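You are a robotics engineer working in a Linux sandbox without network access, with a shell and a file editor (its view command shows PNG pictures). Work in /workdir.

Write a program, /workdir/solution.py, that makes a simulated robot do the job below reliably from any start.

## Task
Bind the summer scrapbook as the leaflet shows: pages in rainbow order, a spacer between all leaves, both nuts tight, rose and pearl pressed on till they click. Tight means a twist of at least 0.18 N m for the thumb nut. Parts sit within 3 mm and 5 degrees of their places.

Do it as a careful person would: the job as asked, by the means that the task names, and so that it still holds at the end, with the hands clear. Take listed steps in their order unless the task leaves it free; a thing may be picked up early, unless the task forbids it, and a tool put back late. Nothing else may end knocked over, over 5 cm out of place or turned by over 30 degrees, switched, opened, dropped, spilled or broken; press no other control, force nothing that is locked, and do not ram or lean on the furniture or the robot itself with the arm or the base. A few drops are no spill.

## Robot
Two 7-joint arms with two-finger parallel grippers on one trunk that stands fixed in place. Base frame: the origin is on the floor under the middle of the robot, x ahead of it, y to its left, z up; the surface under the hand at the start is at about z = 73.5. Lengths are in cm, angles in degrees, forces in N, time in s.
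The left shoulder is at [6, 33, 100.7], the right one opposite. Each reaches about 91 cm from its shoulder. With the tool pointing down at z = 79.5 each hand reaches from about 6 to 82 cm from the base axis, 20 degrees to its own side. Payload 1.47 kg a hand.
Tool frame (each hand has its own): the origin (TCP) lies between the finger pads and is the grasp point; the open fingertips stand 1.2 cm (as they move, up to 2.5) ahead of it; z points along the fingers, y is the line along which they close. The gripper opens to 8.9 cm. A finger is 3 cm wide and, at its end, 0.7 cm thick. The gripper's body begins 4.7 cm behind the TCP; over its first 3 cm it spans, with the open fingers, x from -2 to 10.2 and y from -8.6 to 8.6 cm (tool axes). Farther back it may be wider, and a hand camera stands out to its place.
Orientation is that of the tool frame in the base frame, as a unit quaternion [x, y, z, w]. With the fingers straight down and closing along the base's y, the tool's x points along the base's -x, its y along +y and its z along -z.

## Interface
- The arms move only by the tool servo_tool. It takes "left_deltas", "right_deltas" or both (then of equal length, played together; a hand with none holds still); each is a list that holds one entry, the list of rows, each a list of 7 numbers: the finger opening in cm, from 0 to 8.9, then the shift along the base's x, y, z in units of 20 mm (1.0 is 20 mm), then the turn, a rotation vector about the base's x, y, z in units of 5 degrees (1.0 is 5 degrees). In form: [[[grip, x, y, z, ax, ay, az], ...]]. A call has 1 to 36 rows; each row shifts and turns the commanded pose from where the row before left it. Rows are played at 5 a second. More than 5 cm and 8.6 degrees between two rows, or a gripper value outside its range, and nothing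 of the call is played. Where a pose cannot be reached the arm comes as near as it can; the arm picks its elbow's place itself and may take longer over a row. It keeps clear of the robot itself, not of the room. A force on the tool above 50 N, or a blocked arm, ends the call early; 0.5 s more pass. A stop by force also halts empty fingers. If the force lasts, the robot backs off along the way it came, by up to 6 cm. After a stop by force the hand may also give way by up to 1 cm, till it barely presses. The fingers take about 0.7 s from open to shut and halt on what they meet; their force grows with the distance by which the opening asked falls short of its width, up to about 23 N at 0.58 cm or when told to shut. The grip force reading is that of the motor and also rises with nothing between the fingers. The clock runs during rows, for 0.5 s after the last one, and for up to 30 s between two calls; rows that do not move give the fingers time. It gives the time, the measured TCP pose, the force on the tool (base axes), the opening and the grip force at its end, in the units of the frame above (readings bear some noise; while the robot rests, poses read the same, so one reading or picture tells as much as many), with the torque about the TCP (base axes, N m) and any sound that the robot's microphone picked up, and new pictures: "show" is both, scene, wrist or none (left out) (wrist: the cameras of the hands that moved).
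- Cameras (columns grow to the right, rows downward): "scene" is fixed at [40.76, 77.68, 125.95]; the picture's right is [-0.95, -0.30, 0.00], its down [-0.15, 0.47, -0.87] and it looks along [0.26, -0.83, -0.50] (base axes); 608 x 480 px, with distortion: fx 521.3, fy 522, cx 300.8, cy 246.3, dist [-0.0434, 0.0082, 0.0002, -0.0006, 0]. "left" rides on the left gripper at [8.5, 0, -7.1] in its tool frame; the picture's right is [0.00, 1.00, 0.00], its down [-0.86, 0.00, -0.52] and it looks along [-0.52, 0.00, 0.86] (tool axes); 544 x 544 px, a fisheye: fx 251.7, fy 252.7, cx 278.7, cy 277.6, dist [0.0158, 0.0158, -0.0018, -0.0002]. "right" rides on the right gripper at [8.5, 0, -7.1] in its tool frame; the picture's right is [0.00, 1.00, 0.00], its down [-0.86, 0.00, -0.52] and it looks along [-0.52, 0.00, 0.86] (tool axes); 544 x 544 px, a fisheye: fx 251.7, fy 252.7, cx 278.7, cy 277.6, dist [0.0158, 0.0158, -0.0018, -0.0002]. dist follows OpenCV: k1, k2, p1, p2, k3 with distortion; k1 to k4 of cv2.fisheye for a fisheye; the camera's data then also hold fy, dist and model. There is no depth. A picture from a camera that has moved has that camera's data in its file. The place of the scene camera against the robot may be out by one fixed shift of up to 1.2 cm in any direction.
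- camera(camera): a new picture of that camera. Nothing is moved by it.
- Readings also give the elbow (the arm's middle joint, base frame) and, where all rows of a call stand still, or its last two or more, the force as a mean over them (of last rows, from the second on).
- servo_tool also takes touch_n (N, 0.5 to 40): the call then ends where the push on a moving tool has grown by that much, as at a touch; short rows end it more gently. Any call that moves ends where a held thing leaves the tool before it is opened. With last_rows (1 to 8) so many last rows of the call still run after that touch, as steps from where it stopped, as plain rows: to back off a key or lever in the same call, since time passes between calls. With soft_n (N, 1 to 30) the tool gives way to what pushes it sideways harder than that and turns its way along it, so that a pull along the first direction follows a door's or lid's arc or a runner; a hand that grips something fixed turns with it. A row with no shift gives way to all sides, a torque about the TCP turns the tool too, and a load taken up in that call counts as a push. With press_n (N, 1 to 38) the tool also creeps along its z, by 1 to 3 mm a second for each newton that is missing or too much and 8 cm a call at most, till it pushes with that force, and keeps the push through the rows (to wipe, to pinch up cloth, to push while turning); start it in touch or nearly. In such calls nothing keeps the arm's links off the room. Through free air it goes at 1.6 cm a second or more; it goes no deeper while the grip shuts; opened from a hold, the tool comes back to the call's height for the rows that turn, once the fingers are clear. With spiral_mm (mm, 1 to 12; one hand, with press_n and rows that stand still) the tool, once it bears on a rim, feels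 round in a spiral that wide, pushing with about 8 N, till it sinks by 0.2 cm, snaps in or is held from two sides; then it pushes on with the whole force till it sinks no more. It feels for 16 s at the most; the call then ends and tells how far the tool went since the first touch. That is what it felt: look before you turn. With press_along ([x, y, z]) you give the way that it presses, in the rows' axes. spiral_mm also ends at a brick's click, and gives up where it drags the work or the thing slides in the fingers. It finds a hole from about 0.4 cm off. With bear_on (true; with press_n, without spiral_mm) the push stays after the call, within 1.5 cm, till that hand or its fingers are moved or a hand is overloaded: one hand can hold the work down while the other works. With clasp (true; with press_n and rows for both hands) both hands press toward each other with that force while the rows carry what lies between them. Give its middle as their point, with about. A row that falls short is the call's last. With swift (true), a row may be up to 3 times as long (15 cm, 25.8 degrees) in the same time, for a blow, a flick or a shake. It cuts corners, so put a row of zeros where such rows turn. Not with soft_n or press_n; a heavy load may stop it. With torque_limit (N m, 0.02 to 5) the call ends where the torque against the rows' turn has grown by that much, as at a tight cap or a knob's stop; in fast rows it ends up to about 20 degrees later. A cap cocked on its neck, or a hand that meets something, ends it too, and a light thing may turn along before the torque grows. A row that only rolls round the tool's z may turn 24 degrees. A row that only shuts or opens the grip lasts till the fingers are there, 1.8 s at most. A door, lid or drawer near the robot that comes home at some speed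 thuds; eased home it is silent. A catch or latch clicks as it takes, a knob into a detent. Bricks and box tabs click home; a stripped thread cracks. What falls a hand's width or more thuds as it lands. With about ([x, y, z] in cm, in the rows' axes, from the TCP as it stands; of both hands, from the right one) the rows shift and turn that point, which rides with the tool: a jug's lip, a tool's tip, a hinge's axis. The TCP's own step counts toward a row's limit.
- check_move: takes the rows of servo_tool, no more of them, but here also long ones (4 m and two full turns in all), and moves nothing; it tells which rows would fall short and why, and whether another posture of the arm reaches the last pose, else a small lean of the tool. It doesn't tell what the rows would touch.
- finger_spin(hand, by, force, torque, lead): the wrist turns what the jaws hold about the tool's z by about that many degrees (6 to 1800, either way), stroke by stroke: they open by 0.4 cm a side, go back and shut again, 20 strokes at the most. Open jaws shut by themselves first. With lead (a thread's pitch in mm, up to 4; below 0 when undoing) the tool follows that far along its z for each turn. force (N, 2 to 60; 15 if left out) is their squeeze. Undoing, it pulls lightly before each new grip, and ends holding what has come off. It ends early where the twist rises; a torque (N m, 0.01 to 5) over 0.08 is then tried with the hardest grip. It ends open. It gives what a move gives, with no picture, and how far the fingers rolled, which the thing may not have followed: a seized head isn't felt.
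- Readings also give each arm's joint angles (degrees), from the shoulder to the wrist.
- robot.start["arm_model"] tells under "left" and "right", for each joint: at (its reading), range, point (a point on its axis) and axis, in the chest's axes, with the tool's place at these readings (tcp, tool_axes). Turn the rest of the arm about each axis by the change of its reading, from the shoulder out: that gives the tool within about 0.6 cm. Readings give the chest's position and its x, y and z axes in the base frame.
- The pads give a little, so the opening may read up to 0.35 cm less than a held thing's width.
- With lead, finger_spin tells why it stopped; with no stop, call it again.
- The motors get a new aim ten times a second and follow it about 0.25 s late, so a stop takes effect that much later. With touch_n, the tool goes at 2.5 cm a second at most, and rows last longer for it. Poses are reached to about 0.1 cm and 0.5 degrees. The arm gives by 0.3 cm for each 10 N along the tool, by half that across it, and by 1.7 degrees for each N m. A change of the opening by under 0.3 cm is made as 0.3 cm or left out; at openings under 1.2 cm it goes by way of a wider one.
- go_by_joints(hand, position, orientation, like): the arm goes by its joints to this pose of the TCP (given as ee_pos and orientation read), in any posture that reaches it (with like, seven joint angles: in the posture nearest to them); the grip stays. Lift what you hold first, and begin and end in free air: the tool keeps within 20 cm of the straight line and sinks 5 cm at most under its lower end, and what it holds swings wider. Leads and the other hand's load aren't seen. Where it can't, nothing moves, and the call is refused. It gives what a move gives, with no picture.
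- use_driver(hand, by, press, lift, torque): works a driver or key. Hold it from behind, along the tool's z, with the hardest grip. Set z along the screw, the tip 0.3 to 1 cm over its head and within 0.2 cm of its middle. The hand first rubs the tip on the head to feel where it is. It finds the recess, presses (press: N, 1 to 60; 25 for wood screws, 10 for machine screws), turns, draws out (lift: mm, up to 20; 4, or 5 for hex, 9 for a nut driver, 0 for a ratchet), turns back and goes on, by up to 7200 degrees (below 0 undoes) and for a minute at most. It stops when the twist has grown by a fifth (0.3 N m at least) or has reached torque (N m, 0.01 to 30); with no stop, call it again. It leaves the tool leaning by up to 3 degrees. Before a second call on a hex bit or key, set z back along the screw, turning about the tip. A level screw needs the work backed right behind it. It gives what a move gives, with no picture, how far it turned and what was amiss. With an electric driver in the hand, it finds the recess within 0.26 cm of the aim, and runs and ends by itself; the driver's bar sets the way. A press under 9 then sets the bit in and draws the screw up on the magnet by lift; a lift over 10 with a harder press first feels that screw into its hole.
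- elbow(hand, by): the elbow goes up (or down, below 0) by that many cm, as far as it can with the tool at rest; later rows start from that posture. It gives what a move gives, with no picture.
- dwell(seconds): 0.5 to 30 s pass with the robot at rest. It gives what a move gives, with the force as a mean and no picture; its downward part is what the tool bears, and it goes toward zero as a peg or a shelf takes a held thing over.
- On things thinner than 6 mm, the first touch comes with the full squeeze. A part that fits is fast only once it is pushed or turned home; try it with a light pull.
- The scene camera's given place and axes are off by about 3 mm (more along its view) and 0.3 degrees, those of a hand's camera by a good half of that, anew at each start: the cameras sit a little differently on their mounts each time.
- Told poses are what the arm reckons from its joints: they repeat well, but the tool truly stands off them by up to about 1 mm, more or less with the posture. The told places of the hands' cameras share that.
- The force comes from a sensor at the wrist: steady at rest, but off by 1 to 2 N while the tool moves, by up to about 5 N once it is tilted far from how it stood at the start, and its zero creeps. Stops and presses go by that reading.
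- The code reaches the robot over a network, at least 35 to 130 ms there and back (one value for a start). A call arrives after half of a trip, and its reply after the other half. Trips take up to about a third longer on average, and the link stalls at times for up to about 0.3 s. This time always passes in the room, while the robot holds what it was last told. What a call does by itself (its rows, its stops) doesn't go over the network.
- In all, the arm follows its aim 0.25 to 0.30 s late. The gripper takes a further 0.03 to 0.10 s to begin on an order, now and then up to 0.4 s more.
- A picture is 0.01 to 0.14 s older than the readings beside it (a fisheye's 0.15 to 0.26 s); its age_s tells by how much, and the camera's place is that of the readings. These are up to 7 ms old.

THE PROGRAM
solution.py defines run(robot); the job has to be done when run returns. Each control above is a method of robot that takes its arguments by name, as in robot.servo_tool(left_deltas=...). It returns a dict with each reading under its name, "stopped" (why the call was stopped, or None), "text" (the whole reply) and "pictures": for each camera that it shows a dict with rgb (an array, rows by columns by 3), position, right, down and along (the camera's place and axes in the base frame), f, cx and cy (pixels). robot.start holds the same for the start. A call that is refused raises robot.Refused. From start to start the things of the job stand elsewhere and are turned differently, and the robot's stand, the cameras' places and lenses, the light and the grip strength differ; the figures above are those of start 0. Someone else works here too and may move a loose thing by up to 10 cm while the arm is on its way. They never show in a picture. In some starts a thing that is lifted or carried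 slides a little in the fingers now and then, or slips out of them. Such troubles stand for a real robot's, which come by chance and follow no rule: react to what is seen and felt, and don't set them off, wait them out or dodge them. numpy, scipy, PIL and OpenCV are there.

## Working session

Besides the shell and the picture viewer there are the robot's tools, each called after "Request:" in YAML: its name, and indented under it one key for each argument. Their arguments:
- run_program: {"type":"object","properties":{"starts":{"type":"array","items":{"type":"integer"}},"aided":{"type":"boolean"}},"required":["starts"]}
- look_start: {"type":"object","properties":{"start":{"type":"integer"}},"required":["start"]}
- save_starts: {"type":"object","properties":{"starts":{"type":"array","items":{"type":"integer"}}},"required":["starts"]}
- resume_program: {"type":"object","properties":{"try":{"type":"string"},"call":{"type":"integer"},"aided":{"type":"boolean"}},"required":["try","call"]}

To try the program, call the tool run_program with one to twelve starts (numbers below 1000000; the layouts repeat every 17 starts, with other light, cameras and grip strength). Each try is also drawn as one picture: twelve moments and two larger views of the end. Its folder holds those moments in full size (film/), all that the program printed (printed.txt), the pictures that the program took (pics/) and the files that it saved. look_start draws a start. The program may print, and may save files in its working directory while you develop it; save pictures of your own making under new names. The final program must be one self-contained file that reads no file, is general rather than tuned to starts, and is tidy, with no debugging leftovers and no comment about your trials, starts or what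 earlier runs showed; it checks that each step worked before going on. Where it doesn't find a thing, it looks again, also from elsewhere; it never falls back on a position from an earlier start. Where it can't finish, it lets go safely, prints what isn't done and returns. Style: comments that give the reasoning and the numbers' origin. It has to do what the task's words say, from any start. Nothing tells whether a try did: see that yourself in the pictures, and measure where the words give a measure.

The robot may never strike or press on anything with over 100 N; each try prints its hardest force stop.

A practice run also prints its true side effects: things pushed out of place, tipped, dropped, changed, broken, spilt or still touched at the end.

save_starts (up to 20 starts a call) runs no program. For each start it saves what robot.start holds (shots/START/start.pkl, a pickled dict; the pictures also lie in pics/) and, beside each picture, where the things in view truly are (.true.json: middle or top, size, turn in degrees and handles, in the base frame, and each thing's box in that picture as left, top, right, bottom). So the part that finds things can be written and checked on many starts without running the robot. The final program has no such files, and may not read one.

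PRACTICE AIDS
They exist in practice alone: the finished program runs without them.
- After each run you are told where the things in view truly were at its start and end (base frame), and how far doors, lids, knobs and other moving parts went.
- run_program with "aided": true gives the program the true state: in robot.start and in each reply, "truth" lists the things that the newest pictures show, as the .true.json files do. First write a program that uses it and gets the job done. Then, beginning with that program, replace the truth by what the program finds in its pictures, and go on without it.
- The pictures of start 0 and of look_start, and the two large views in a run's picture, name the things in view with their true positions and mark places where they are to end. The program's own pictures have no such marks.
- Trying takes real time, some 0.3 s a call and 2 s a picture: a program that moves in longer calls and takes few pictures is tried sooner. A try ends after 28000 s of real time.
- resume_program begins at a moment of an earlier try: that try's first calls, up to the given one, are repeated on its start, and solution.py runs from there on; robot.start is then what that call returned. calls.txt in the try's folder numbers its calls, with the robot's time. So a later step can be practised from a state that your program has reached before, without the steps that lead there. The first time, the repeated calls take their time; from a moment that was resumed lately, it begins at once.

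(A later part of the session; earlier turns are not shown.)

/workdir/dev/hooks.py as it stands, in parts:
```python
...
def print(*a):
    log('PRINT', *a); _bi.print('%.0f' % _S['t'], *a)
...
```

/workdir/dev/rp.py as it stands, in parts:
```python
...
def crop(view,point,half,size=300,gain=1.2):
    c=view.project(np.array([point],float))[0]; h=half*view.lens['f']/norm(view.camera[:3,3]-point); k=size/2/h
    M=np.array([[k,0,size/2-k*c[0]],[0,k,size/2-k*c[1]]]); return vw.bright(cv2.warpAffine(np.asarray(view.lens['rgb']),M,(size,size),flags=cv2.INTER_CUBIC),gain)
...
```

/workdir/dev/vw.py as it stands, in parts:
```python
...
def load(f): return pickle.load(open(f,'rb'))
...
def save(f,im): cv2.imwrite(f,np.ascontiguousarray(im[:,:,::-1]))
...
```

Request:
run_program:
  starts: [153,155,157,159,161,163,164,165,166,167,168,169]

```text
start 153: the program ran to its end; ended at 1505 s after 786 calls; force stops 0; side effects: none; picture: runs/046_start153/film.png
truly, at the start (base frame, cm): spacer strip middle [67.5, 34.1, 75.5], turned -90.0 degrees; scrapbook page middle [53.5, 28.6, 75.7], turned -90.0 degrees; spacer strip middle [67.5, 30.5, 75.5], turned -90.0 degrees; scrapbook page middle [53.5, -20.4, 75.7], turned -90.0 degrees; spacer strip middle [67.5, 26.9, 75.5], turned -90.0 degrees; scrapbook page middle [53.5, 12.6, 75.7], turned -90.0 degrees; spacer strip middle [67.5, 23.3, 75.5], turned -90.0 degrees; scrapbook page middle [53.5, -36.4, 75.7], turned -90.0 degrees; spacer strip middle [67.5, -33.9, 75.5], turned -90.0 degrees; scrapbook page middle [53.0, -3.9, 75.7], turned -90.0 degrees; spacer strip middle [67.5, -37.5, 75.5], turned -90.0 degrees; scrapbook page middle [66.3, 12.6, 75.7], turned -90.0 degrees; spacer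 strip middle [67.5, -41.1, 75.5], turned -90.0 degrees; scrapbook front cover middle [71.4, -19.0, 75.8], turned 1.0 degrees; binding bar middle [67.5, -30.3, 75.4], turned -90.0 degrees; thumb nut middle [76.5, 26.5, 75.1], turned -90.0 degrees
truly, at the end (base frame, cm): scrapbook page middle [66.4, -3.8, 75.8], turned -90.0 degrees; scrapbook page middle [66.4, -3.8, 76.6], turned -89.0 degrees; scrapbook page middle [66.4, -3.8, 77.4], turned -90.0 degrees; scrapbook page middle [66.4, -3.8, 78.2], turned -90.0 degrees; scrapbook page middle [66.4, -3.8, 79.0], turned -90.0 degrees; scrapbook page middle [66.4, -3.8, 79.9], turned -90.0 degrees; scrapbook front cover middle [66.3, -3.3, 80.9], turned -90.0 degrees; binding bar middle [66.3, 2.2, 80.6], turned -90.0 degrees; thumb nut middle [69.4, 2.1, 81.5], turned -34.0 degrees; thumb nut middle [63.4, 2.1, 81.5], turned -33.0 degrees; rose stud middle [63.5, -2.9, 81.4], turned -37.0 degrees; pearl stud middle [63.5, -7.3, 81.6], turned 150.0 degrees; blue shorts middle [64.7, 58.4, 76.7], its own corners (two of the hem, then the upper outer ends) [[60.2, 59.8, 73.6], [61.5, 47.1, 73.6], [72.4, 46.7, 74.1], [74.8, 59.7, 73.8]], the middle of its top edge [67.3, 50.7, 73.6], 19% lying open
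the right hand did not arrive: stopped in row 9 (right hand): the held thing left the tool; the commanded pose is now the measured one
The scrapbook is bound.

start 155: the program ran to its end; ended at 1640 s after 822 calls; force stops 0; side effects: none; picture: runs/046_start155/film.png
truly, at the start (base frame, cm): spacer strip middle [67.5, 29.1, 75.5], turned -90.0 degrees; scrapbook page middle [53.5, 23.6, 75.7], turned -90.0 degrees; spacer strip middle [67.5, 25.5, 75.5], turned -90.0 degrees; scrapbook page middle [53.5, -25.4, 75.7], turned -90.0 degrees; spacer strip middle [67.5, 21.9, 75.5], turned -90.0 degrees; scrapbook page middle [53.5, 7.6, 75.7], turned -90.0 degrees; spacer strip middle [67.5, 18.3, 75.5], turned -90.0 degrees; scrapbook page middle [53.5, -41.4, 75.7], turned -90.0 degrees; spacer strip middle [67.5, -38.9, 75.5], turned -90.0 degrees; scrapbook page middle [53.0, -8.9, 75.7], turned -90.0 degrees; spacer strip middle [67.5, -42.5, 75.5], turned -90.0 degrees; scrapbook page middle [66.3, 7.6, 75.7], turned -90.0 degrees; spacer strip middle [67.5, -46.1, 75.5], turned -90.0 degrees; scrapbook front cover middle [71.2, -28.9, 75.8], turned -3.0 degrees; binding bar middle [67.5, -35.3, 75.4], turned -90.0 degrees; thumb nut middle [76.5, 21.5, 75.1], turned -90.0 degrees
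truly, at the end (base frame, cm): spacer strip middle [66.4, -3.0, 75.1], turned -90.0 degrees; scrapbook page middle [66.4, -8.9, 75.8], turned -90.0 degrees; spacer strip middle [66.4, -3.0, 75.9], turned -90.0 degrees; scrapbook page middle [66.4, -8.9, 76.6], turned -90.0 degrees; spacer strip middle [66.4, -3.0, 76.6], turned -90.0 degrees; scrapbook page middle [66.5, -8.9, 77.4], turned -90.0 degrees; spacer strip middle [66.4, -3.0, 77.4], turned -90.0 degrees; scrapbook page middle [66.5, -8.9, 78.2], turned -89.0 degrees; spacer strip middle [66.4, -3.0, 78.2], turned -90.0 degrees; scrapbook page middle [66.5, -8.9, 79.0], turned -90.0 degrees; spacer strip middle [66.4, -3.1, 79.0], turned -90.0 degrees; scrapbook page middle [66.4, -8.9, 79.9], turned -90.0 degrees; spacer strip middle [66.3, -3.0, 79.7], turned -90.0 degrees; scrapbook front cover middle [66.3, -8.4, 80.9], turned -90.0 degrees; binding bar middle [66.3, -2.9, 80.6], turned -90.0 degrees; thumb nut middle [69.4, -3.0, 81.5], turned -165.0 degrees
the fingers missed the violet page
The scrapbook is bound.

start 157: the program ran to its end; ended at 1745 s after 932 calls; force stops 0; side effects: none; picture: runs/046_start157/film.png
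truly, at the start (base frame, cm): spacer strip middle [67.5, 34.1, 75.5], turned -90.0 degrees; scrapbook page middle [53.5, 28.6, 75.7], turned -90.0 degrees; spacer strip middle [67.5, 30.5, 75.5], turned -90.0 degrees; scrapbook page middle [53.5, -20.4, 75.7], turned -90.0 degrees; spacer strip middle [67.5, 26.9, 75.5], turned -90.0 degrees; scrapbook page middle [53.5, 12.6, 75.7], turned -90.0 degrees; spacer strip middle [67.5, 23.3, 75.5], turned -90.0 degrees; scrapbook page middle [53.5, -36.4, 75.7], turned -90.0 degrees; spacer strip middle [67.5, -33.9, 75.5], turned -90.0 degrees; scrapbook page middle [53.0, -3.9, 75.7], turned -90.0 degrees; spacer strip middle [67.5, -37.5, 75.5], turned -90.0 degrees; scrapbook page middle [66.3, 12.6, 75.7], turned -90.0 degrees; spacer strip middle [67.5, -41.1, 75.5], turned -90.0 degrees; scrapbook front cover middle [66.3, -20.0, 75.9], turned -90.0 degrees; binding bar middle [67.5, -30.3, 75.4], turned -90.0 degrees; thumb nut middle [76.0, 27.4, 75.1], turned 61.0 degrees
truly, at the end (base frame, cm): spacer strip middle [66.4, 2.1, 75.1], turned -90.0 degrees; scrapbook page middle [66.4, -3.8, 75.8], turned -90.0 degrees; spacer strip middle [66.4, 2.1, 75.9], turned -90.0 degrees; scrapbook page middle [66.4, -3.8, 76.6], turned -90.0 degrees; spacer strip middle [66.3, 2.1, 76.6], turned -90.0 degrees; scrapbook page middle [66.4, -3.8, 77.4], turned -90.0 degrees; spacer strip middle [66.4, 2.1, 77.4], turned -90.0 degrees; scrapbook page middle [66.4, -3.8, 78.2], turned -90.0 degrees; spacer strip middle [66.4, 2.0, 78.2], turned -90.0 degrees; scrapbook page middle [66.4, -3.8, 79.1], turned -90.0 degrees; spacer strip middle [66.3, 2.0, 79.0], turned -90.0 degrees; scrapbook page middle [66.4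, -3.8, 79.9], turned -90.0 degrees; spacer strip middle [66.3, 2.1, 79.7], turned -90.0 degrees; scrapbook front cover middle [66.3, -3.3, 80.9], turned -90.0 degrees; binding bar middle [66.3, 2.2, 80.6], turned -90.0 degrees; thumb nut middle [69.4, 2.1, 81.5], turned 54.0 degrees
the right hand did not arrive: stopped in row 4 (right hand): the held thing left the tool; the commanded pose is now the measured one
the rose has moved
The scrapbook is bound.

start 159: the program ran to its end; ended at 1636 s after 871 calls; force stops 0; side effects: none; picture: runs/046_start159/film.png
truly, at the start (base frame, cm): spacer strip middle [67.5, 19.1, 75.5], turned -90.0 degrees; scrapbook page middle [53.5, 13.6, 75.7], turned -90.0 degrees; spacer strip middle [67.5, 15.5, 75.5], turned -90.0 degrees; scrapbook page middle [53.5, -35.4, 75.7], turned -90.0 degrees; spacer strip middle [67.5, 11.9, 75.5], turned -90.0 degrees; scrapbook page middle [53.5, -2.4, 75.7], turned -90.0 degrees; spacer strip middle [67.5, 8.3, 75.5], turned -90.0 degrees; scrapbook page middle [53.5, -51.4, 75.7], turned -90.0 degrees; spacer strip middle [67.5, -48.9, 75.5], turned -90.0 degrees; scrapbook page middle [53.0, -18.9, 75.7], turned -90.0 degrees; spacer strip middle [67.5, -52.5, 75.5], turned -90.0 degrees; scrapbook page middle [66.3, -2.4, 75.7], turned -90.0 degrees; spacer strip middle [67.5, -56.1, 75.5], turned -90.0 degrees; scrapbook front cover middle [66.3, -35.0, 75.9], turned -90.0 degrees; binding bar middle [67.5, -45.3, 75.4], turned -90.0 degrees; thumb nut middle [76.5, 11.5, 75.1], turned -90.0 degrees
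truly, at the end (base frame, cm): scrapbook page middle [66.4, -18.8, 75.8], turned -89.0 degrees; scrapbook page middle [66.4, -18.8, 76.6], turned -89.0 degrees; scrapbook page middle [66.5, -18.8, 77.4], turned -89.0 degrees; scrapbook page middle [66.4, -18.8, 78.2], turned -89.0 degrees; scrapbook page middle [66.4, -18.8, 79.0], turned -89.0 degrees; scrapbook page middle [66.3, -18.8, 79.9], turned -90.0 degrees; scrapbook front cover middle [66.3, -18.3, 80.9], turned -90.0 degrees; binding bar middle [66.3, -12.9, 80.6], turned -90.0 degrees; thumb nut middle [69.4, -12.9, 81.5], turned -144.0 degrees; thumb nut middle [63.4, -12.9, 81.5], turned 160.0 degrees; rose stud middle [63.5, -17.9, 81.4], turned -161.0 degrees; pearl stud middle [63.6, -22.3, 81.6], turned -122.0 degrees; blue shorts middle [64.7, 43.4, 76.7], its own corners (two of the hem, then the upper outer ends) [[60.2, 44.8, 73.6], [61.5, 32.1, 73.6], [72.4, 31.7, 74.1], [74.8, 44.7, 73.8]], the middle of its top edge [67.3, 35.7, 73.6], 19% lying open
The scrapbook is bound.

start 161: the program ran to its end; ended at 1496 s after 755 calls; force stops 0; side effects: none; picture: runs/046_start161/film.png
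truly, at the start (base frame, cm): spacer strip middle [67.5, 29.1, 75.5], turned -90.0 degrees; scrapbook page middle [53.5, 23.6, 75.7], turned -90.0 degrees; spacer strip middle [67.5, 25.5, 75.5], turned -90.0 degrees; scrapbook page middle [53.5, -25.4, 75.7], turned -90.0 degrees; spacer strip middle [67.5, 21.9, 75.5], turned -90.0 degrees; scrapbook page middle [53.5, 7.6, 75.7], turned -90.0 degrees; spacer strip middle [67.5, 18.3, 75.5], turned -90.0 degrees; scrapbook page middle [53.5, -41.4, 75.7], turned -90.0 degrees; spacer strip middle [67.5, -38.9, 75.5], turned -90.0 degrees; scrapbook page middle [53.0, -8.9, 75.7], turned -90.0 degrees; spacer strip middle [67.5, -42.5, 75.5], turned -90.0 degrees; scrapbook page middle [66.3, 7.6, 75.7], turned -90.0 degrees; spacer strip middle [67.5, -46.1, 75.5], turned -90.0 degrees; scrapbook front cover middle [66.3, -25.0, 75.9], turned -90.0 degrees; binding bar middle [67.5, -35.3, 75.4], turned -90.0 degrees; thumb nut middle [76.5, 21.5, 75.1], turned -90.0 degrees
truly, at the end (base frame, cm): scrapbook page middle [66.4, -8.9, 75.8], turned -90.0 degrees; scrapbook page middle [66.4, -8.9, 76.6], turned -90.0 degrees; scrapbook page middle [66.4, -8.8, 77.4], turned -90.0 degrees; scrapbook page middle [66.4, -8.9, 78.2], turned -90.0 degrees; scrapbook page middle [66.3, -8.9, 79.0], turned -90.0 degrees; scrapbook page middle [66.3, -8.8, 79.9], turned -90.0 degrees; scrapbook front cover middle [66.3, -8.3, 80.9], turned -90.0 degrees; binding bar middle [66.3, -2.9, 80.6], turned -90.0 degrees; thumb nut middle [69.4, -2.9, 81.5], turned 177.0 degrees; thumb nut middle [63.4, -2.9, 81.5], turned -70.0 degrees; rose stud middle [63.5, -7.9, 81.4], turned -115.0 degrees; pearl stud middle [63.5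, -12.3, 81.6], turned 129.0 degrees; blue shorts middle [64.7, 53.4, 76.7], its own corners (two of the hem, then the upper outer ends) [[60.2, 54.8, 73.6], [61.5, 42.1, 73.6], [72.4, 41.7, 74.1], [74.8, 54.7, 73.8]], the middle of its top edge [67.3, 45.7, 73.6], 19% lying open
The scrapbook is bound.

start 163: the program ran to its end; ended at 1476 s after 771 calls; force stops 0; side effects: none; picture: runs/046_start163/film.png
truly, at the start (base frame, cm): spacer strip middle [72.5, 29.1, 75.5], turned -90.0 degrees; scrapbook page middle [58.5, 23.6, 75.7], turned -90.0 degrees; spacer strip middle [72.5, 25.5, 75.5], turned -90.0 degrees; scrapbook page middle [58.5, -25.4, 75.7], turned -90.0 degrees; spacer strip middle [72.5, 21.9, 75.5], turned -90.0 degrees; scrapbook page middle [58.5, 7.6, 75.7], turned -90.0 degrees; spacer strip middle [72.5, 18.3, 75.5], turned -90.0 degrees; scrapbook page middle [58.5, -41.4, 75.7], turned -90.0 degrees; spacer strip middle [72.5, -38.9, 75.5], turned -90.0 degrees; scrapbook page middle [58.0, -8.9, 75.7], turned -90.0 degrees; spacer strip middle [72.5, -42.5, 75.5], turned -90.0 degrees; scrapbook page middle [71.3, 7.6, 75.7], turned -90.0 degrees; spacer strip middle [72.5, -46.1, 75.5], turned -90.0 degrees; scrapbook front cover middle [71.3, -25.0, 75.9], turned -90.0 degrees; binding bar middle [72.5, -35.3, 75.4], turned -90.0 degrees; thumb nut middle [83.4, 20.9, 75.1], turned 59.0 degrees
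truly, at the end (base frame, cm): scrapbook page middle [71.4, -8.8, 75.8], turned -90.0 degrees; scrapbook page middle [71.4, -8.8, 76.6], turned -90.0 degrees; scrapbook page middle [71.4, -8.8, 77.4], turned -90.0 degrees; scrapbook page middle [71.5, -8.8, 78.2], turned -90.0 degrees; scrapbook page middle [71.4, -8.8, 79.0], turned -90.0 degrees; scrapbook page middle [71.4, -8.8, 79.9], turned -90.0 degrees; scrapbook front cover middle [71.4, -8.3, 80.9], turned -90.0 degrees; binding bar middle [71.3, -2.8, 80.6], turned -90.0 degrees; thumb nut middle [74.4, -2.9, 81.5], turned -1.0 degrees; thumb nut middle [68.4, -2.9, 81.5], turned -163.0 degrees; rose stud middle [68.6, -7.9, 81.4], turned 128.0 degrees; pearl stud middle [68.6, -12.3, 81.6], turned 141.0 degrees; blue shorts middle [69.7, 53.4, 76.7], its own corners (two of the hem, then the upper outer ends) [[65.2, 54.8, 73.6], [66.5, 42.1, 73.6], [77.4, 41.7, 74.1], [79.8, 54.7, 73.8]], the middle of its top edge [72.3, 45.7, 73.6], 19% lying open
the rose has moved
The scrapbook is bound.

start 164: the program ran to its end; ended at 1690 s after 903 calls; force stops 0; side effects: none; picture: runs/046_start164/film.png
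truly, at the start (base frame, cm): spacer strip middle [67.5, 24.1, 75.5], turned -90.0 degrees; scrapbook page middle [53.5, 18.6, 75.7], turned -90.0 degrees; spacer strip middle [67.5, 20.5, 75.5], turned -90.0 degrees; scrapbook page middle [53.5, -30.4, 75.7], turned -90.0 degrees; spacer strip middle [67.5, 16.9, 75.5], turned -90.0 degrees; scrapbook page middle [53.5, 2.6, 75.7], turned -90.0 degrees; spacer strip middle [67.5, 13.3, 75.5], turned -90.0 degrees; scrapbook page middle [53.5, -46.4, 75.7], turned -90.0 degrees; spacer strip middle [67.5, -43.9, 75.5], turned -90.0 degrees; scrapbook page middle [53.0, -13.9, 75.7], turned -90.0 degrees; spacer strip middle [67.5, -47.5, 75.5], turned -90.0 degrees; scrapbook page middle [66.3, 2.6, 75.7], turned -90.0 degrees; spacer strip middle [67.5, -51.1, 75.5], turned -90.0 degrees; scrapbook front cover middle [66.3, -30.0, 75.9], turned -90.0 degrees; binding bar middle [67.5, -40.3, 75.4], turned -90.0 degrees; thumb nut middle [76.5, 16.5, 75.1], turned -90.0 degrees
truly, at the end (base frame, cm): spacer strip middle [66.2, -7.9, 75.1], turned -89.0 degrees; scrapbook page middle [66.3, -13.9, 75.8], turned -90.0 degrees; spacer strip middle [66.3, -8.0, 75.9], turned -90.0 degrees; scrapbook page middle [66.2, -13.8, 76.6], turned -90.0 degrees; spacer strip middle [66.3, -7.9, 76.7], turned -90.0 degrees; scrapbook page middle [66.3, -13.8, 77.4], turned -90.0 degrees; spacer strip middle [66.3, -7.9, 77.4], turned -90.0 degrees; scrapbook page middle [66.2, -13.8, 78.2], turned -90.0 degrees; spacer strip middle [66.3, -7.9, 78.2], turned -90.0 degrees; scrapbook page middle [66.3, -13.8, 79.0], turned -90.0 degrees; spacer strip middle [66.2, -8.0, 79.0], turned -90.0 degrees; scrapbook page middle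 [66.3, -13.8, 79.9], turned -90.0 degrees; spacer strip middle [66.2, -8.0, 79.7], turned -90.0 degrees; scrapbook front cover middle [66.3, -13.3, 80.9], turned -90.0 degrees; binding bar middle [66.2, -7.8, 80.6], turned -90.0 degrees; thumb nut middle [69.3, -7.9, 81.5], turned -166.0 degrees
the right hand did not arrive: stopped in row 12 (right hand): the held thing left the tool; the commanded pose is now the measured one
the right hand did not arrive: stopped in row 10 (right hand): the held thing left the tool; the commanded pose is now the measured one
the pearl has moved
The scrapbook is bound.

start 165: the program ran to its end; ended at 1541 s after 783 calls; force stops 0; side effects: none; picture: runs/046_start165/film.png
truly, at the start (base frame, cm): spacer strip middle [67.5, 39.1, 75.5], turned -90.0 degrees; scrapbook page middle [53.5, 33.6, 75.7], turned -90.0 degrees; spacer strip middle [67.5, 35.5, 75.5], turned -90.0 degrees; scrapbook page middle [53.5, -15.4, 75.7], turned -90.0 degrees; spacer strip middle [67.5, 31.9, 75.5], turned -90.0 degrees; scrapbook page middle [53.5, 17.6, 75.7], turned -90.0 degrees; spacer strip middle [67.5, 28.3, 75.5], turned -90.0 degrees; scrapbook page middle [53.5, -31.4, 75.7], turned -90.0 degrees; spacer strip middle [67.5, -28.9, 75.5], turned -90.0 degrees; scrapbook page middle [53.0, 1.1, 75.7], turned -90.0 degrees; spacer strip middle [67.5, -32.5, 75.5], turned -90.0 degrees; scrapbook page middle [66.3, 17.6, 75.7], turned -90.0 degrees; spacer strip middle [67.5, -36.1, 75.5], turned -90.0 degrees; scrapbook front cover middle [66.3, -15.0, 75.9], turned -90.0 degrees; binding bar middle [67.5, -25.3, 75.4], turned -90.0 degrees; thumb nut middle [76.5, 31.5, 75.1], turned -90.0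 degrees
truly, at the end (base frame, cm): spacer strip middle [66.3, 7.1, 75.1], turned -90.0 degrees; scrapbook page middle [66.4, 1.2, 75.8], turned -90.0 degrees; spacer strip middle [66.3, 7.1, 75.9], turned -90.0 degrees; scrapbook page middle [66.4, 1.2, 76.6], turned -90.0 degrees; spacer strip middle [66.3, 7.1, 76.6], turned -90.0 degrees; scrapbook page middle [66.4, 1.2, 77.4], turned -90.0 degrees; spacer strip middle [66.4, 7.1, 77.4], turned -90.0 degrees; scrapbook page middle [66.4, 1.1, 78.2], turned -90.0 degrees; spacer strip middle [66.3, 7.0, 78.2], turned -90.0 degrees; scrapbook page middle [66.4, 1.1, 79.0], turned -90.0 degrees; spacer strip middle [66.3, 7.0, 79.0], turned -90.0 degrees; scrapbook page middle [66.4, 1.2, 79.9], turned -90.0 degrees; spacer strip middle [66.3, 7.0, 79.7], turned -90.0 degrees; scrapbook front cover middle [66.3, 1.7, 80.9], turned -90.0 degrees; binding bar middle [66.3, 7.1, 80.6], turned -90.0 degrees; thumb nut middle [69.3, 7.1, 81.5], turned -72.0 degrees
The scrapbook is bound.

start 166: the program ran to its end; ended at 1516 s after 792 calls; force stops 0; side effects: none; picture: runs/046_start166/film.png
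truly, at the start (base frame, cm): spacer strip middle [67.5, 39.1, 75.5], turned -90.0 degrees; scrapbook page middle [53.5, 33.6, 75.7], turned -90.0 degrees; spacer strip middle [67.5, 35.5, 75.5], turned -90.0 degrees; scrapbook page middle [53.5, -15.4, 75.7], turned -90.0 degrees; spacer strip middle [67.5, 31.9, 75.5], turned -90.0 degrees; scrapbook page middle [53.5, 17.6, 75.7], turned -90.0 degrees; spacer strip middle [67.5, 28.3, 75.5], turned -90.0 degrees; scrapbook page middle [53.5, -31.4, 75.7], turned -90.0 degrees; spacer strip middle [67.5, -28.9, 75.5], turned -90.0 degrees; scrapbook page middle [53.0, 1.1, 75.7], turned -90.0 degrees; spacer strip middle [67.5, -32.5, 75.5], turned -90.0 degrees; scrapbook page middle [66.3, 17.6, 75.7], turned -90.0 degrees; spacer strip middle [67.5, -36.1, 75.5], turned -90.0 degrees; scrapbook front cover middle [66.3, -15.0, 75.9], turned -90.0 degrees; binding bar middle [67.5, -25.3, 75.4], turned -90.0 degrees; thumb nut middle [76.5, 31.5, 75.1], turned -90.0 degrees
truly, at the end (base frame, cm): scrapbook page middle [66.3, 1.1, 75.8], turned -90.0 degrees; scrapbook page middle [66.3, 1.2, 76.6], turned -90.0 degrees; scrapbook page middle [66.4, 1.2, 77.4], turned -90.0 degrees; scrapbook page middle [66.4, 1.2, 78.2], turned -90.0 degrees; scrapbook page middle [66.3, 1.1, 79.0], turned -90.0 degrees; scrapbook page middle [66.3, 1.2, 79.9], turned -90.0 degrees; scrapbook front cover middle [66.3, 1.6, 80.9], turned -90.0 degrees; binding bar middle [66.3, 7.1, 80.6], turned -90.0 degrees; thumb nut middle [69.3, 7.1, 81.5], turned 6.0 degrees; thumb nut middle [63.3, 7.1, 81.5], turned -29.0 degrees; rose stud middle [63.5, 2.1, 81.4], turned -55.0 degrees; pearl stud middle [63.5, -2.3, 81.6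], turned 168.0 degrees; blue shorts middle [64.7, 63.4, 76.7], its own corners (two of the hem, then the upper outer ends) [[60.2, 64.8, 73.6], [61.5, 52.1, 73.6], [72.4, 51.6, 74.1], [74.8, 64.7, 73.8]], the middle of its top edge [67.3, 55.7, 73.6], 19% lying open
the left hand did not arrive: stopped in row 6 (left hand): the held thing left the tool; the commanded pose is now the measured one
The scrapbook is bound.

start 167: the program ran to its end; ended at 1662 s after 901 calls; force stops 0; side effects: none; picture: runs/046_start167/film.png
truly, at the start (base frame, cm): spacer strip middle [67.5, 29.1, 75.5], turned -90.0 degrees; scrapbook page middle [53.5, 23.6, 75.7], turned -90.0 degrees; spacer strip middle [67.5, 25.5, 75.5], turned -90.0 degrees; scrapbook page middle [53.5, -25.4, 75.7], turned -90.0 degrees; spacer strip middle [67.5, 21.9, 75.5], turned -90.0 degrees; scrapbook page middle [53.5, 7.6, 75.7], turned -90.0 degrees; spacer strip middle [67.5, 18.3, 75.5], turned -90.0 degrees; scrapbook page middle [53.5, -41.4, 75.7], turned -90.0 degrees; spacer strip middle [67.5, -38.9, 75.5], turned -90.0 degrees; scrapbook page middle [53.0, -8.9, 75.7], turned -90.0 degrees; spacer strip middle [67.5, -42.5, 75.5], turned -90.0 degrees; scrapbook page middle [66.3, 7.6, 75.7], turned -90.0 degrees; spacer strip middle [67.5, -46.1, 75.5], turned -90.0 degrees; scrapbook front cover middle [66.3, -25.0, 75.9], turned -90.0 degrees; binding bar middle [67.5, -35.3, 75.4], turned -90.0 degrees; thumb nut middle [76.5, 21.5, 75.1], turned -90.0 degrees
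truly, at the end (base frame, cm): spacer strip middle [66.3, -2.9, 75.1], turned -90.0 degrees; scrapbook page middle [66.4, -8.8, 75.8], turned -90.0 degrees; spacer strip middle [66.3, -2.9, 75.9], turned -90.0 degrees; scrapbook page middle [66.3, -8.9, 76.6], turned -90.0 degrees; spacer strip middle [66.3, -3.0, 76.7], turned -90.0 degrees; scrapbook page middle [66.4, -8.8, 77.4], turned -90.0 degrees; spacer strip middle [66.4, -2.9, 77.4], turned -89.0 degrees; scrapbook page middle [66.4, -8.8, 78.2], turned -89.0 degrees; spacer strip middle [66.4, -3.0, 78.2], turned -90.0 degrees; scrapbook front cover middle [66.3, -8.3, 80.9], turned -90.0 degrees; binding bar middle [66.3, -2.9, 80.6], turned -90.0 degrees; thumb nut middle [69.3, -2.9, 81.5], turned -156.0 degrees; thumb nut middle [63.3, -2.9, 81.5], turned -65.0 degrees; blue shorts middle [64.7, 53.4, 76.7], its own corners (two of the hem, then the upper outer ends) [[60.2, 54.8, 73.6], [61.5, 42.1, 73.6], [72.4, 41.7, 74.1], [74.8, 54.7, 73.8]], the middle of its top edge [67.3, 45.7, 73.6], 19% lying open
the part slipped out of the right hand
the right hand did not arrive: stopped in row 5 (right hand): the held thing left the tool; the commanded pose is now the measured one
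the left hand did not arrive: stopped in row 5 (left hand): the held thing left the tool; the commanded pose is now the measured one
The scrapbook is bound.

start 168: the program ran to its end; ended at 1531 s after 817 calls; force stops 0; side effects: none; picture: runs/046_start168/film.png
truly, at the start (base frame, cm): spacer strip middle [67.5, 29.1, 75.5], turned -90.0 degrees; scrapbook page middle [53.5, 23.6, 75.7], turned -90.0 degrees; spacer strip middle [67.5, 25.5, 75.5], turned -90.0 degrees; scrapbook page middle [53.5, -25.4, 75.7], turned -90.0 degrees; spacer strip middle [67.5, 21.9, 75.5], turned -90.0 degrees; scrapbook page middle [53.5, 7.6, 75.7], turned -90.0 degrees; spacer strip middle [67.5, 18.3, 75.5], turned -90.0 degrees; scrapbook page middle [53.5, -41.4, 75.7], turned -90.0 degrees; spacer strip middle [67.5, -38.9, 75.5], turned -90.0 degrees; scrapbook page middle [53.0, -8.9, 75.7], turned -90.0 degrees; spacer strip middle [67.5, -42.5, 75.5], turned -90.0 degrees; scrapbook page middle [66.3, 7.6, 75.7], turned -90.0 degrees; spacer strip middle [67.5, -46.1, 75.5], turned -90.0 degrees; scrapbook front cover middle [66.3, -25.0, 75.9], turned -90.0 degrees; binding bar middle [67.5, -35.3, 75.4], turned -90.0 degrees; thumb nut middle [76.5, 21.5, 75.1], turned -90.0 degrees
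truly, at the end (base frame, cm): scrapbook page middle [66.4, -8.9, 75.8], turned -90.0 degrees; scrapbook page middle [66.3, -8.9, 76.6], turned -90.0 degrees; scrapbook page middle [66.4, -8.9, 77.4], turned -90.0 degrees; scrapbook page middle [66.4, -8.9, 78.2], turned -90.0 degrees; scrapbook page middle [66.3, -8.8, 79.0], turned -90.0 degrees; scrapbook page middle [66.3, -8.8, 79.9], turned -90.0 degrees; scrapbook front cover middle [66.3, -8.4, 80.9], turned -90.0 degrees; binding bar middle [66.3, -2.9, 80.6], turned -90.0 degrees; thumb nut middle [69.4, -2.9, 81.5], turned -176.0 degrees; thumb nut middle [63.4, -2.9, 81.5], turned -7.0 degrees; rose stud middle [63.5, -7.9, 81.4], turned 50.0 degrees; pearl stud middle [63.5, -12.3, 81.6], turned -173.0 degrees; blue shorts middle [64.7, 53.4, 76.7], its own corners (two of the hem, then the upper outer ends) [[60.2, 54.8, 73.6], [61.5, 42.1, 73.6], [72.4, 41.7, 74.1], [74.8, 54.7, 73.8]], the middle of its top edge [67.3, 45.7, 73.6], 19% lying open
the rose has moved
The scrapbook is bound.

start 169: the program ran to its end; ended at 1623 s after 872 calls; force stops 0; side effects: none; picture: runs/046_start169/film.png
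truly, at the start (base frame, cm): spacer strip middle [72.5, 29.1, 75.5], turned -90.0 degrees; scrapbook page middle [58.5, 23.6, 75.7], turned -90.0 degrees; spacer strip middle [72.5, 25.5, 75.5], turned -90.0 degrees; scrapbook page middle [58.5, -25.4, 75.7], turned -90.0 degrees; spacer strip middle [72.5, 21.9, 75.5], turned -90.0 degrees; scrapbook page middle [58.5, 7.6, 75.7], turned -90.0 degrees; spacer strip middle [72.5, 18.3, 75.5], turned -90.0 degrees; scrapbook page middle [58.5, -41.4, 75.7], turned -90.0 degrees; spacer strip middle [72.5, -38.9, 75.5], turned -90.0 degrees; scrapbook page middle [58.0, -8.9, 75.7], turned -90.0 degrees; spacer strip middle [72.5, -42.5, 75.5], turned -90.0 degrees; scrapbook page middle [71.3, 7.6, 75.7], turned -90.0 degrees; spacer strip middle [72.5, -46.1, 75.5], turned -90.0 degrees; scrapbook front cover middle [71.3, -25.0, 75.9], turned -90.0 degrees; binding bar middle [72.5, -35.3, 75.4], turned -90.0 degrees; thumb nut middle [81.5, 21.5, 75.1], turned -90.0 degrees
truly, at the end (base frame, cm): scrapbook page middle [71.5, -8.8, 75.8], turned -89.0 degrees; scrapbook page middle [71.5, -8.8, 76.6], turned -89.0 degrees; scrapbook page middle [71.5, -8.8, 77.4], turned -90.0 degrees; scrapbook page middle [71.5, -8.8, 78.2], turned -90.0 degrees; scrapbook page middle [71.4, -8.8, 79.0], turned -90.0 degrees; scrapbook page middle [71.4, -8.8, 79.9], turned -90.0 degrees; scrapbook front cover middle [71.4, -8.3, 80.9], turned -90.0 degrees; binding bar middle [71.3, -2.8, 80.6], turned -90.0 degrees; thumb nut middle [74.4, -2.9, 81.5], turned -142.0 degrees; thumb nut middle [68.4, -2.9, 81.5], turned -161.0 degrees; rose stud middle [68.6, -7.9, 81.4], turned 135.0 degrees; pearl stud middle [68.6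, -12.3, 81.6], turned 118.0 degrees; blue shorts middle [69.7, 53.4, 76.7], its own corners (two of the hem, then the upper outer ends) [[65.2, 54.8, 73.6], [66.5, 42.1, 73.6], [77.4, 41.7, 74.1], [79.8, 54.7, 73.8]], the middle of its top edge [72.3, 45.7, 73.6], 19% lying open
the left hand did not arrive: stopped in row 10 (left hand): the held thing left the tool; the commanded pose is now the measured one
the rose has moved
The scrapbook is bound.
```

```bash
cd /workdir/runs; ls 046_start155 046_start155/film; ls 046_start155/pics | tail -8; for d in 046_*; do echo $d $(grep -c -i -E "snap|click" $d/calls.txt) $(grep -c -i "torque" $d/calls.txt); done; tail -25 046_start155/calls.txt | cut -c1-220
```

```text
046_start155:
calls.txt
film
film.png
pics
printed.txt
solution.py

046_start155/film:
00_0s.png
01_67s.png
02_108s.png
03_182s.png
04_252s.png
05_396s.png
06_551s.png
07_800s.png
08_942s.png
09_1165s.png
10_1361s.png
11_1640s.png
866_right.json
866_right.png
868_right.json
868_right.png
875_right.json
875_right.png
877_right.json
877_right.png
046_start153 0 0
046_start155 0 0
046_start157 0 0
046_start159 0 0
046_start161 0 0
046_start163 0 0
046_start164 0 0
046_start165 0 0
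046_start166 0 0
046_start167 0 0
046_start168 0 0
046_start169 0 0
798 1600.3 s servo_tool
799 1601.4 s servo_tool
800 1602.4 s servo_tool
801 1603.7 s servo_tool
802 1605.7 s servo_tool
803 1608.2 s servo_tool
804 1608.3 s camera
805 1610.0 s servo_tool
806 1610.1 s camera
807 1611.4 s servo_tool
808 1614.2 s servo_tool
809 1615.8 s servo_tool
810 1617.1 s servo_tool
811 1618.5 s servo_tool
812 1620.2 s servo_tool
813 1620.3 s camera
814 1621.6 s servo_tool
815 1621.7 s camera
816 1623.4 s servo_tool
817 1628.9 s servo_tool
818 1632.0 s servo_tool
819 1635.0 s servo_tool
820 1636.3 s servo_tool
821 1639.3 s servo_tool
822 1640.3 s go_by_joints
```

View /workdir/runs/046_start155/film.png

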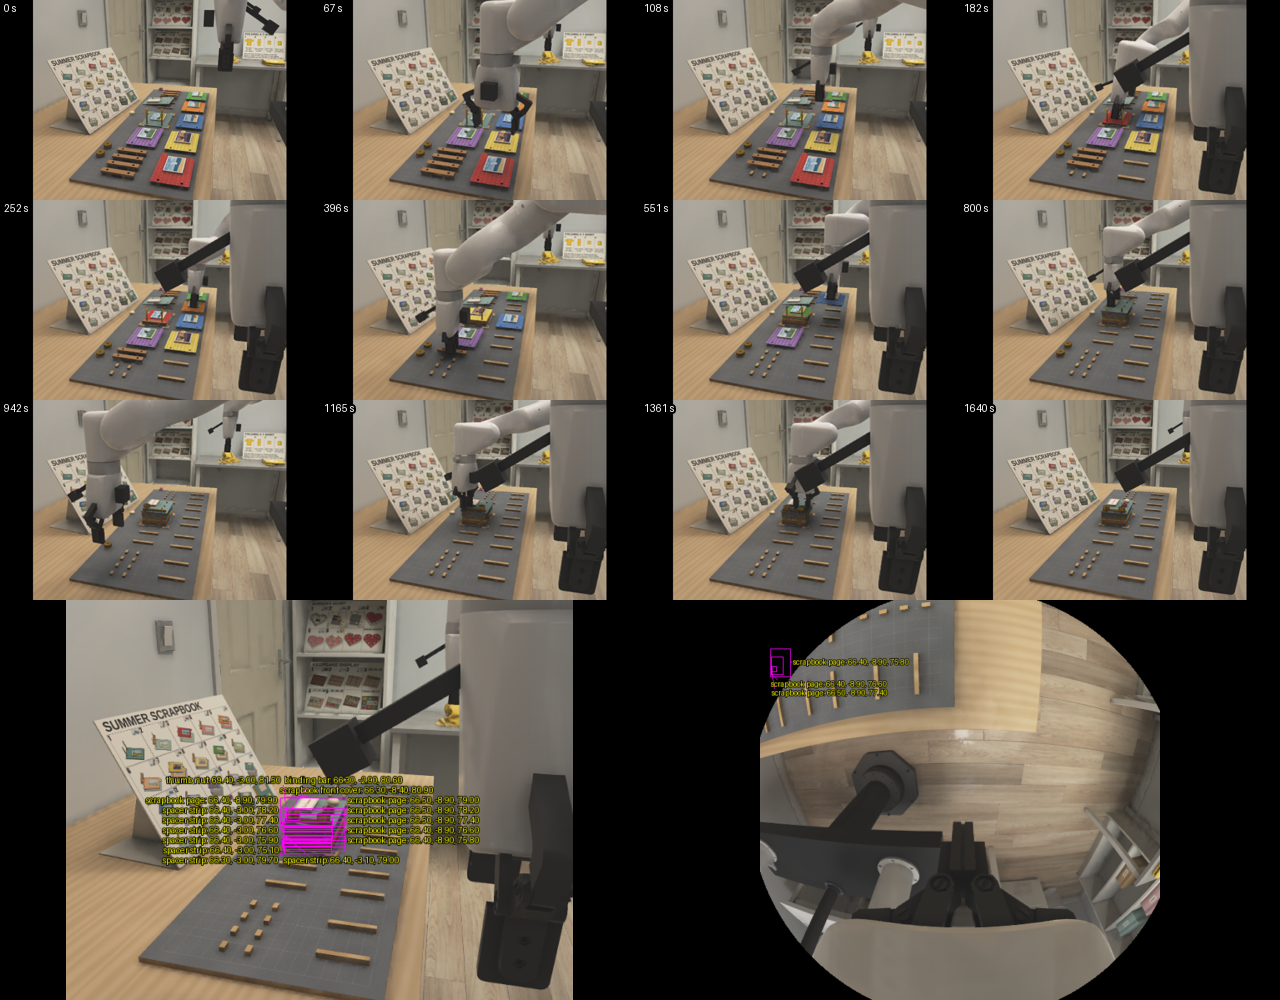

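```bash
cd /workdir/runs; python - <<'E'
import glob,json,cv2,numpy as np,re
from PIL import Image,ImageDraw
import importlib.util,sys
sys.dont_write_bytecode=True
sp=importlib.util.spec_from_file_location('s','/workdir/solution.py');S=importlib.util.module_from_spec(sp);sp.loader.exec_module(S)
cov={155:(66.3,-8.4),157:(66.3,-3.3),164:(66.3,-13.3),165:(66.3,1.7),167:(66.3,-8.3),161:(66.3,-8.3)}
W=420
out=Image.new('RGB',(W*3,W*4))
for k,(s,(x,y)) in enumerate(cov.items()):
    d=f'046_start{s}'
    fs=sorted(glob.glob(d+'/pics/*_right.png')+glob.glob(d+'/pics/*_left.png'),key=lambda f:int(re.findall(r'(\d+)_(?:right|left)',f)[0]))
    f=fs[-1]; j=json.load(open(f[:-4]+'.json'))
    if k==0: print(j.keys(), Image.open(sorted(glob.glob(d+'/film/*'))[-1]).size)
    im=Image.open(f).convert('RGB')
    R=np.array([j['right'],j['down'],j['along']]); p=R@(np.array([x,y,81])-j['position']); a=np.arctan2(np.hypot(*p[:2]),p[2]); ff=j.get('f',j.get('fx'))
    c=np.array([j['cx'],j['cy']])+ff*a*p[:2]/np.hypot(*p[:2])
    t=im.crop((c[0]-150,c[1]-150,c[0]+150,c[1]+150)).resize((W,W),Image.LANCZOS); ImageDraw.Draw(t).text((4,4),str(s),fill='yellow')
    out.paste(t,((k%3)*W,(k//3)*2*W))
    sc=json.load(open(glob.glob(d+'/pics/*_scene.json')[0]))
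    fim=Image.open(sorted(glob.glob(d+'/film/*'))[-1]).convert('RGB')
    R=np.array([sc['right'],sc['down'],sc['along']]); p=R@(np.array([x,y,78.5])-sc['position']); ff=sc.get('f',sc.get('fx'))
    c=(np.array([sc['cx'],sc['cy']])+ff*p[:2]/p[2])*fim.size[0]/608
    out.paste(fim.crop((c[0]-55,c[1]-55,c[0]+55,c[1]+55)).resize((W,W),Image.LANCZOS),((k%3)*W,((k//3)*2+1)*W))
out.save('/workdir/tmp/a.png')
E
```

```text
dict_keys(['position', 'right', 'down', 'along', 'f', 'cx', 'cy', 'fy', 'dist', 'model', 'age_s']) (640, 400)
```

View /workdir/tmp/a.png

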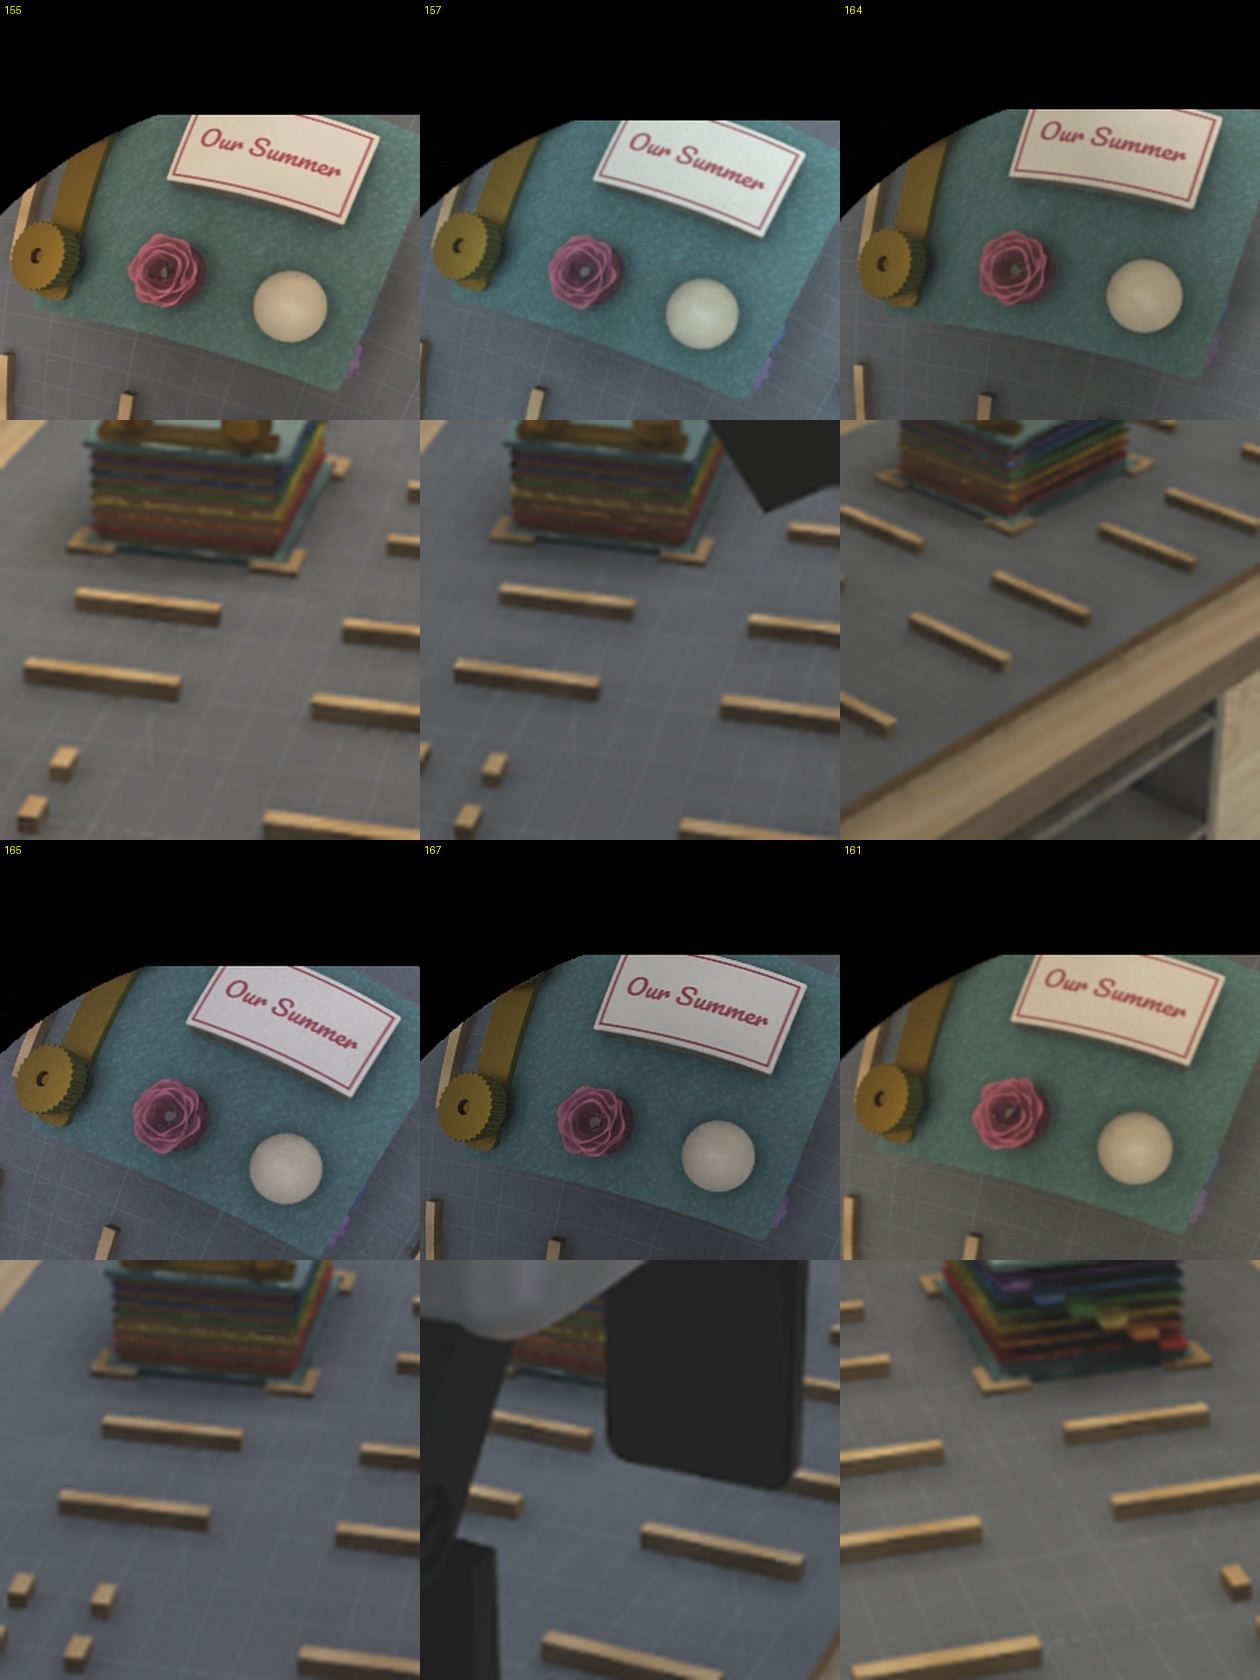

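```bash
cd /workdir/runs; python - <<'E'
import glob,json,numpy as np,re
from PIL import Image,ImageDraw
cov={153:(66.3,-3.3),155:(66.3,-8.4),157:(66.3,-3.3),159:(66.3,-18.3),161:(66.3,-8.3),163:(71.4,-8.3),164:(66.3,-13.3),165:(66.3,1.7),166:(66.3,1.6),167:(66.3,-8.3),168:(66.3,-8.4),169:(71.4,-8.3)}
W=340
out=Image.new('RGB',(W*4,W*3))
for k,(s,(x,y)) in enumerate(cov.items()):
    d=f'046_start{s}'
    sc=json.load(open(glob.glob(d+'/pics/*_scene.json')[0])); w,h=Image.open(glob.glob(d+'/pics/*_scene.png')[0]).size
    fim=Image.open(sorted(glob.glob(d+'/film/*'))[-1]).convert('RGB')
    R=np.array([sc['right'],sc['down'],sc['along']]); p=R@(np.array([x,y,78.5])-sc['position'])
    q=min(640/w,400/h)
    c=(np.array([sc['cx'],sc['cy']])+sc['f']*p[:2]/p[2])*q+[(640-w*q)/2,(400-h*q)/2]
    r=11*sc['f']*q/p[2]
    t=fim.crop((c[0]-r,c[1]-r,c[0]+r,c[1]+r)).resize((W,W),Image.LANCZOS).point(lambda v:min(255,int(v*1.4))); ImageDraw.Draw(t).text((4,4),str(s),fill='yellow')
    out.paste(t,((k%4)*W,(k//4)*W))
out.save('/workdir/tmp/a.png')
for f in sorted(glob.glob('046_start155/pics/*t.json')):
    n=int(re.findall(r'(\d+)_(?:right|left)',f)[0])
    if 300<n<440: print(f.split('/')[-1],np.round(json.load(open(f))['position'],1))
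E
```

```text
310_right.json [66.2 -3.3 93.8]
312_right.json [53.  -8.2 93.9]
315_right.json [ 61.5 -10.1  85.8]
324_right.json [65.3 -6.7 93.8]
326_right.json [ 74.7 -10.1  91.8]
337_right.json [66.3 -8.6 93.8]
339_right.json [ 67.6 -42.4  93.8]
343_right.json [ 76.  -42.8  86.2]
351_right.json [65.7 -6.6 93.8]
353_right.json [74.7 -3.2 92.2]
363_right.json [66.3 -3.2 93.9]
365_right.json [66.2  8.3 93.7]
368_right.json [74.3  6.3 86.3]
380_left.json [68.5  8.3 93.9]
382_left.json [76.5  8.3 93.8]
384_left.json [68.4 18.2 93.8]
386_left.json [57.5  8.2 96.7]
388_left.json [68.4 -1.8 93.8]
393_right.json [66.5 14.4 87.2]
402_right.json [66.5 -5.  94.7]
404_right.json [66.5 -2.4 93.1]
415_right.json [66.3 -8.5 93.9]
417_right.json [ 67.5 -45.9  93.8]
421_right.json [ 76.  -46.3  86.2]
429_right.json [65.7 -6.6 93.8]
431_right.json [74.8 -3.3 92.1]
438_right.json [66.3 -3.2 93.8]
```

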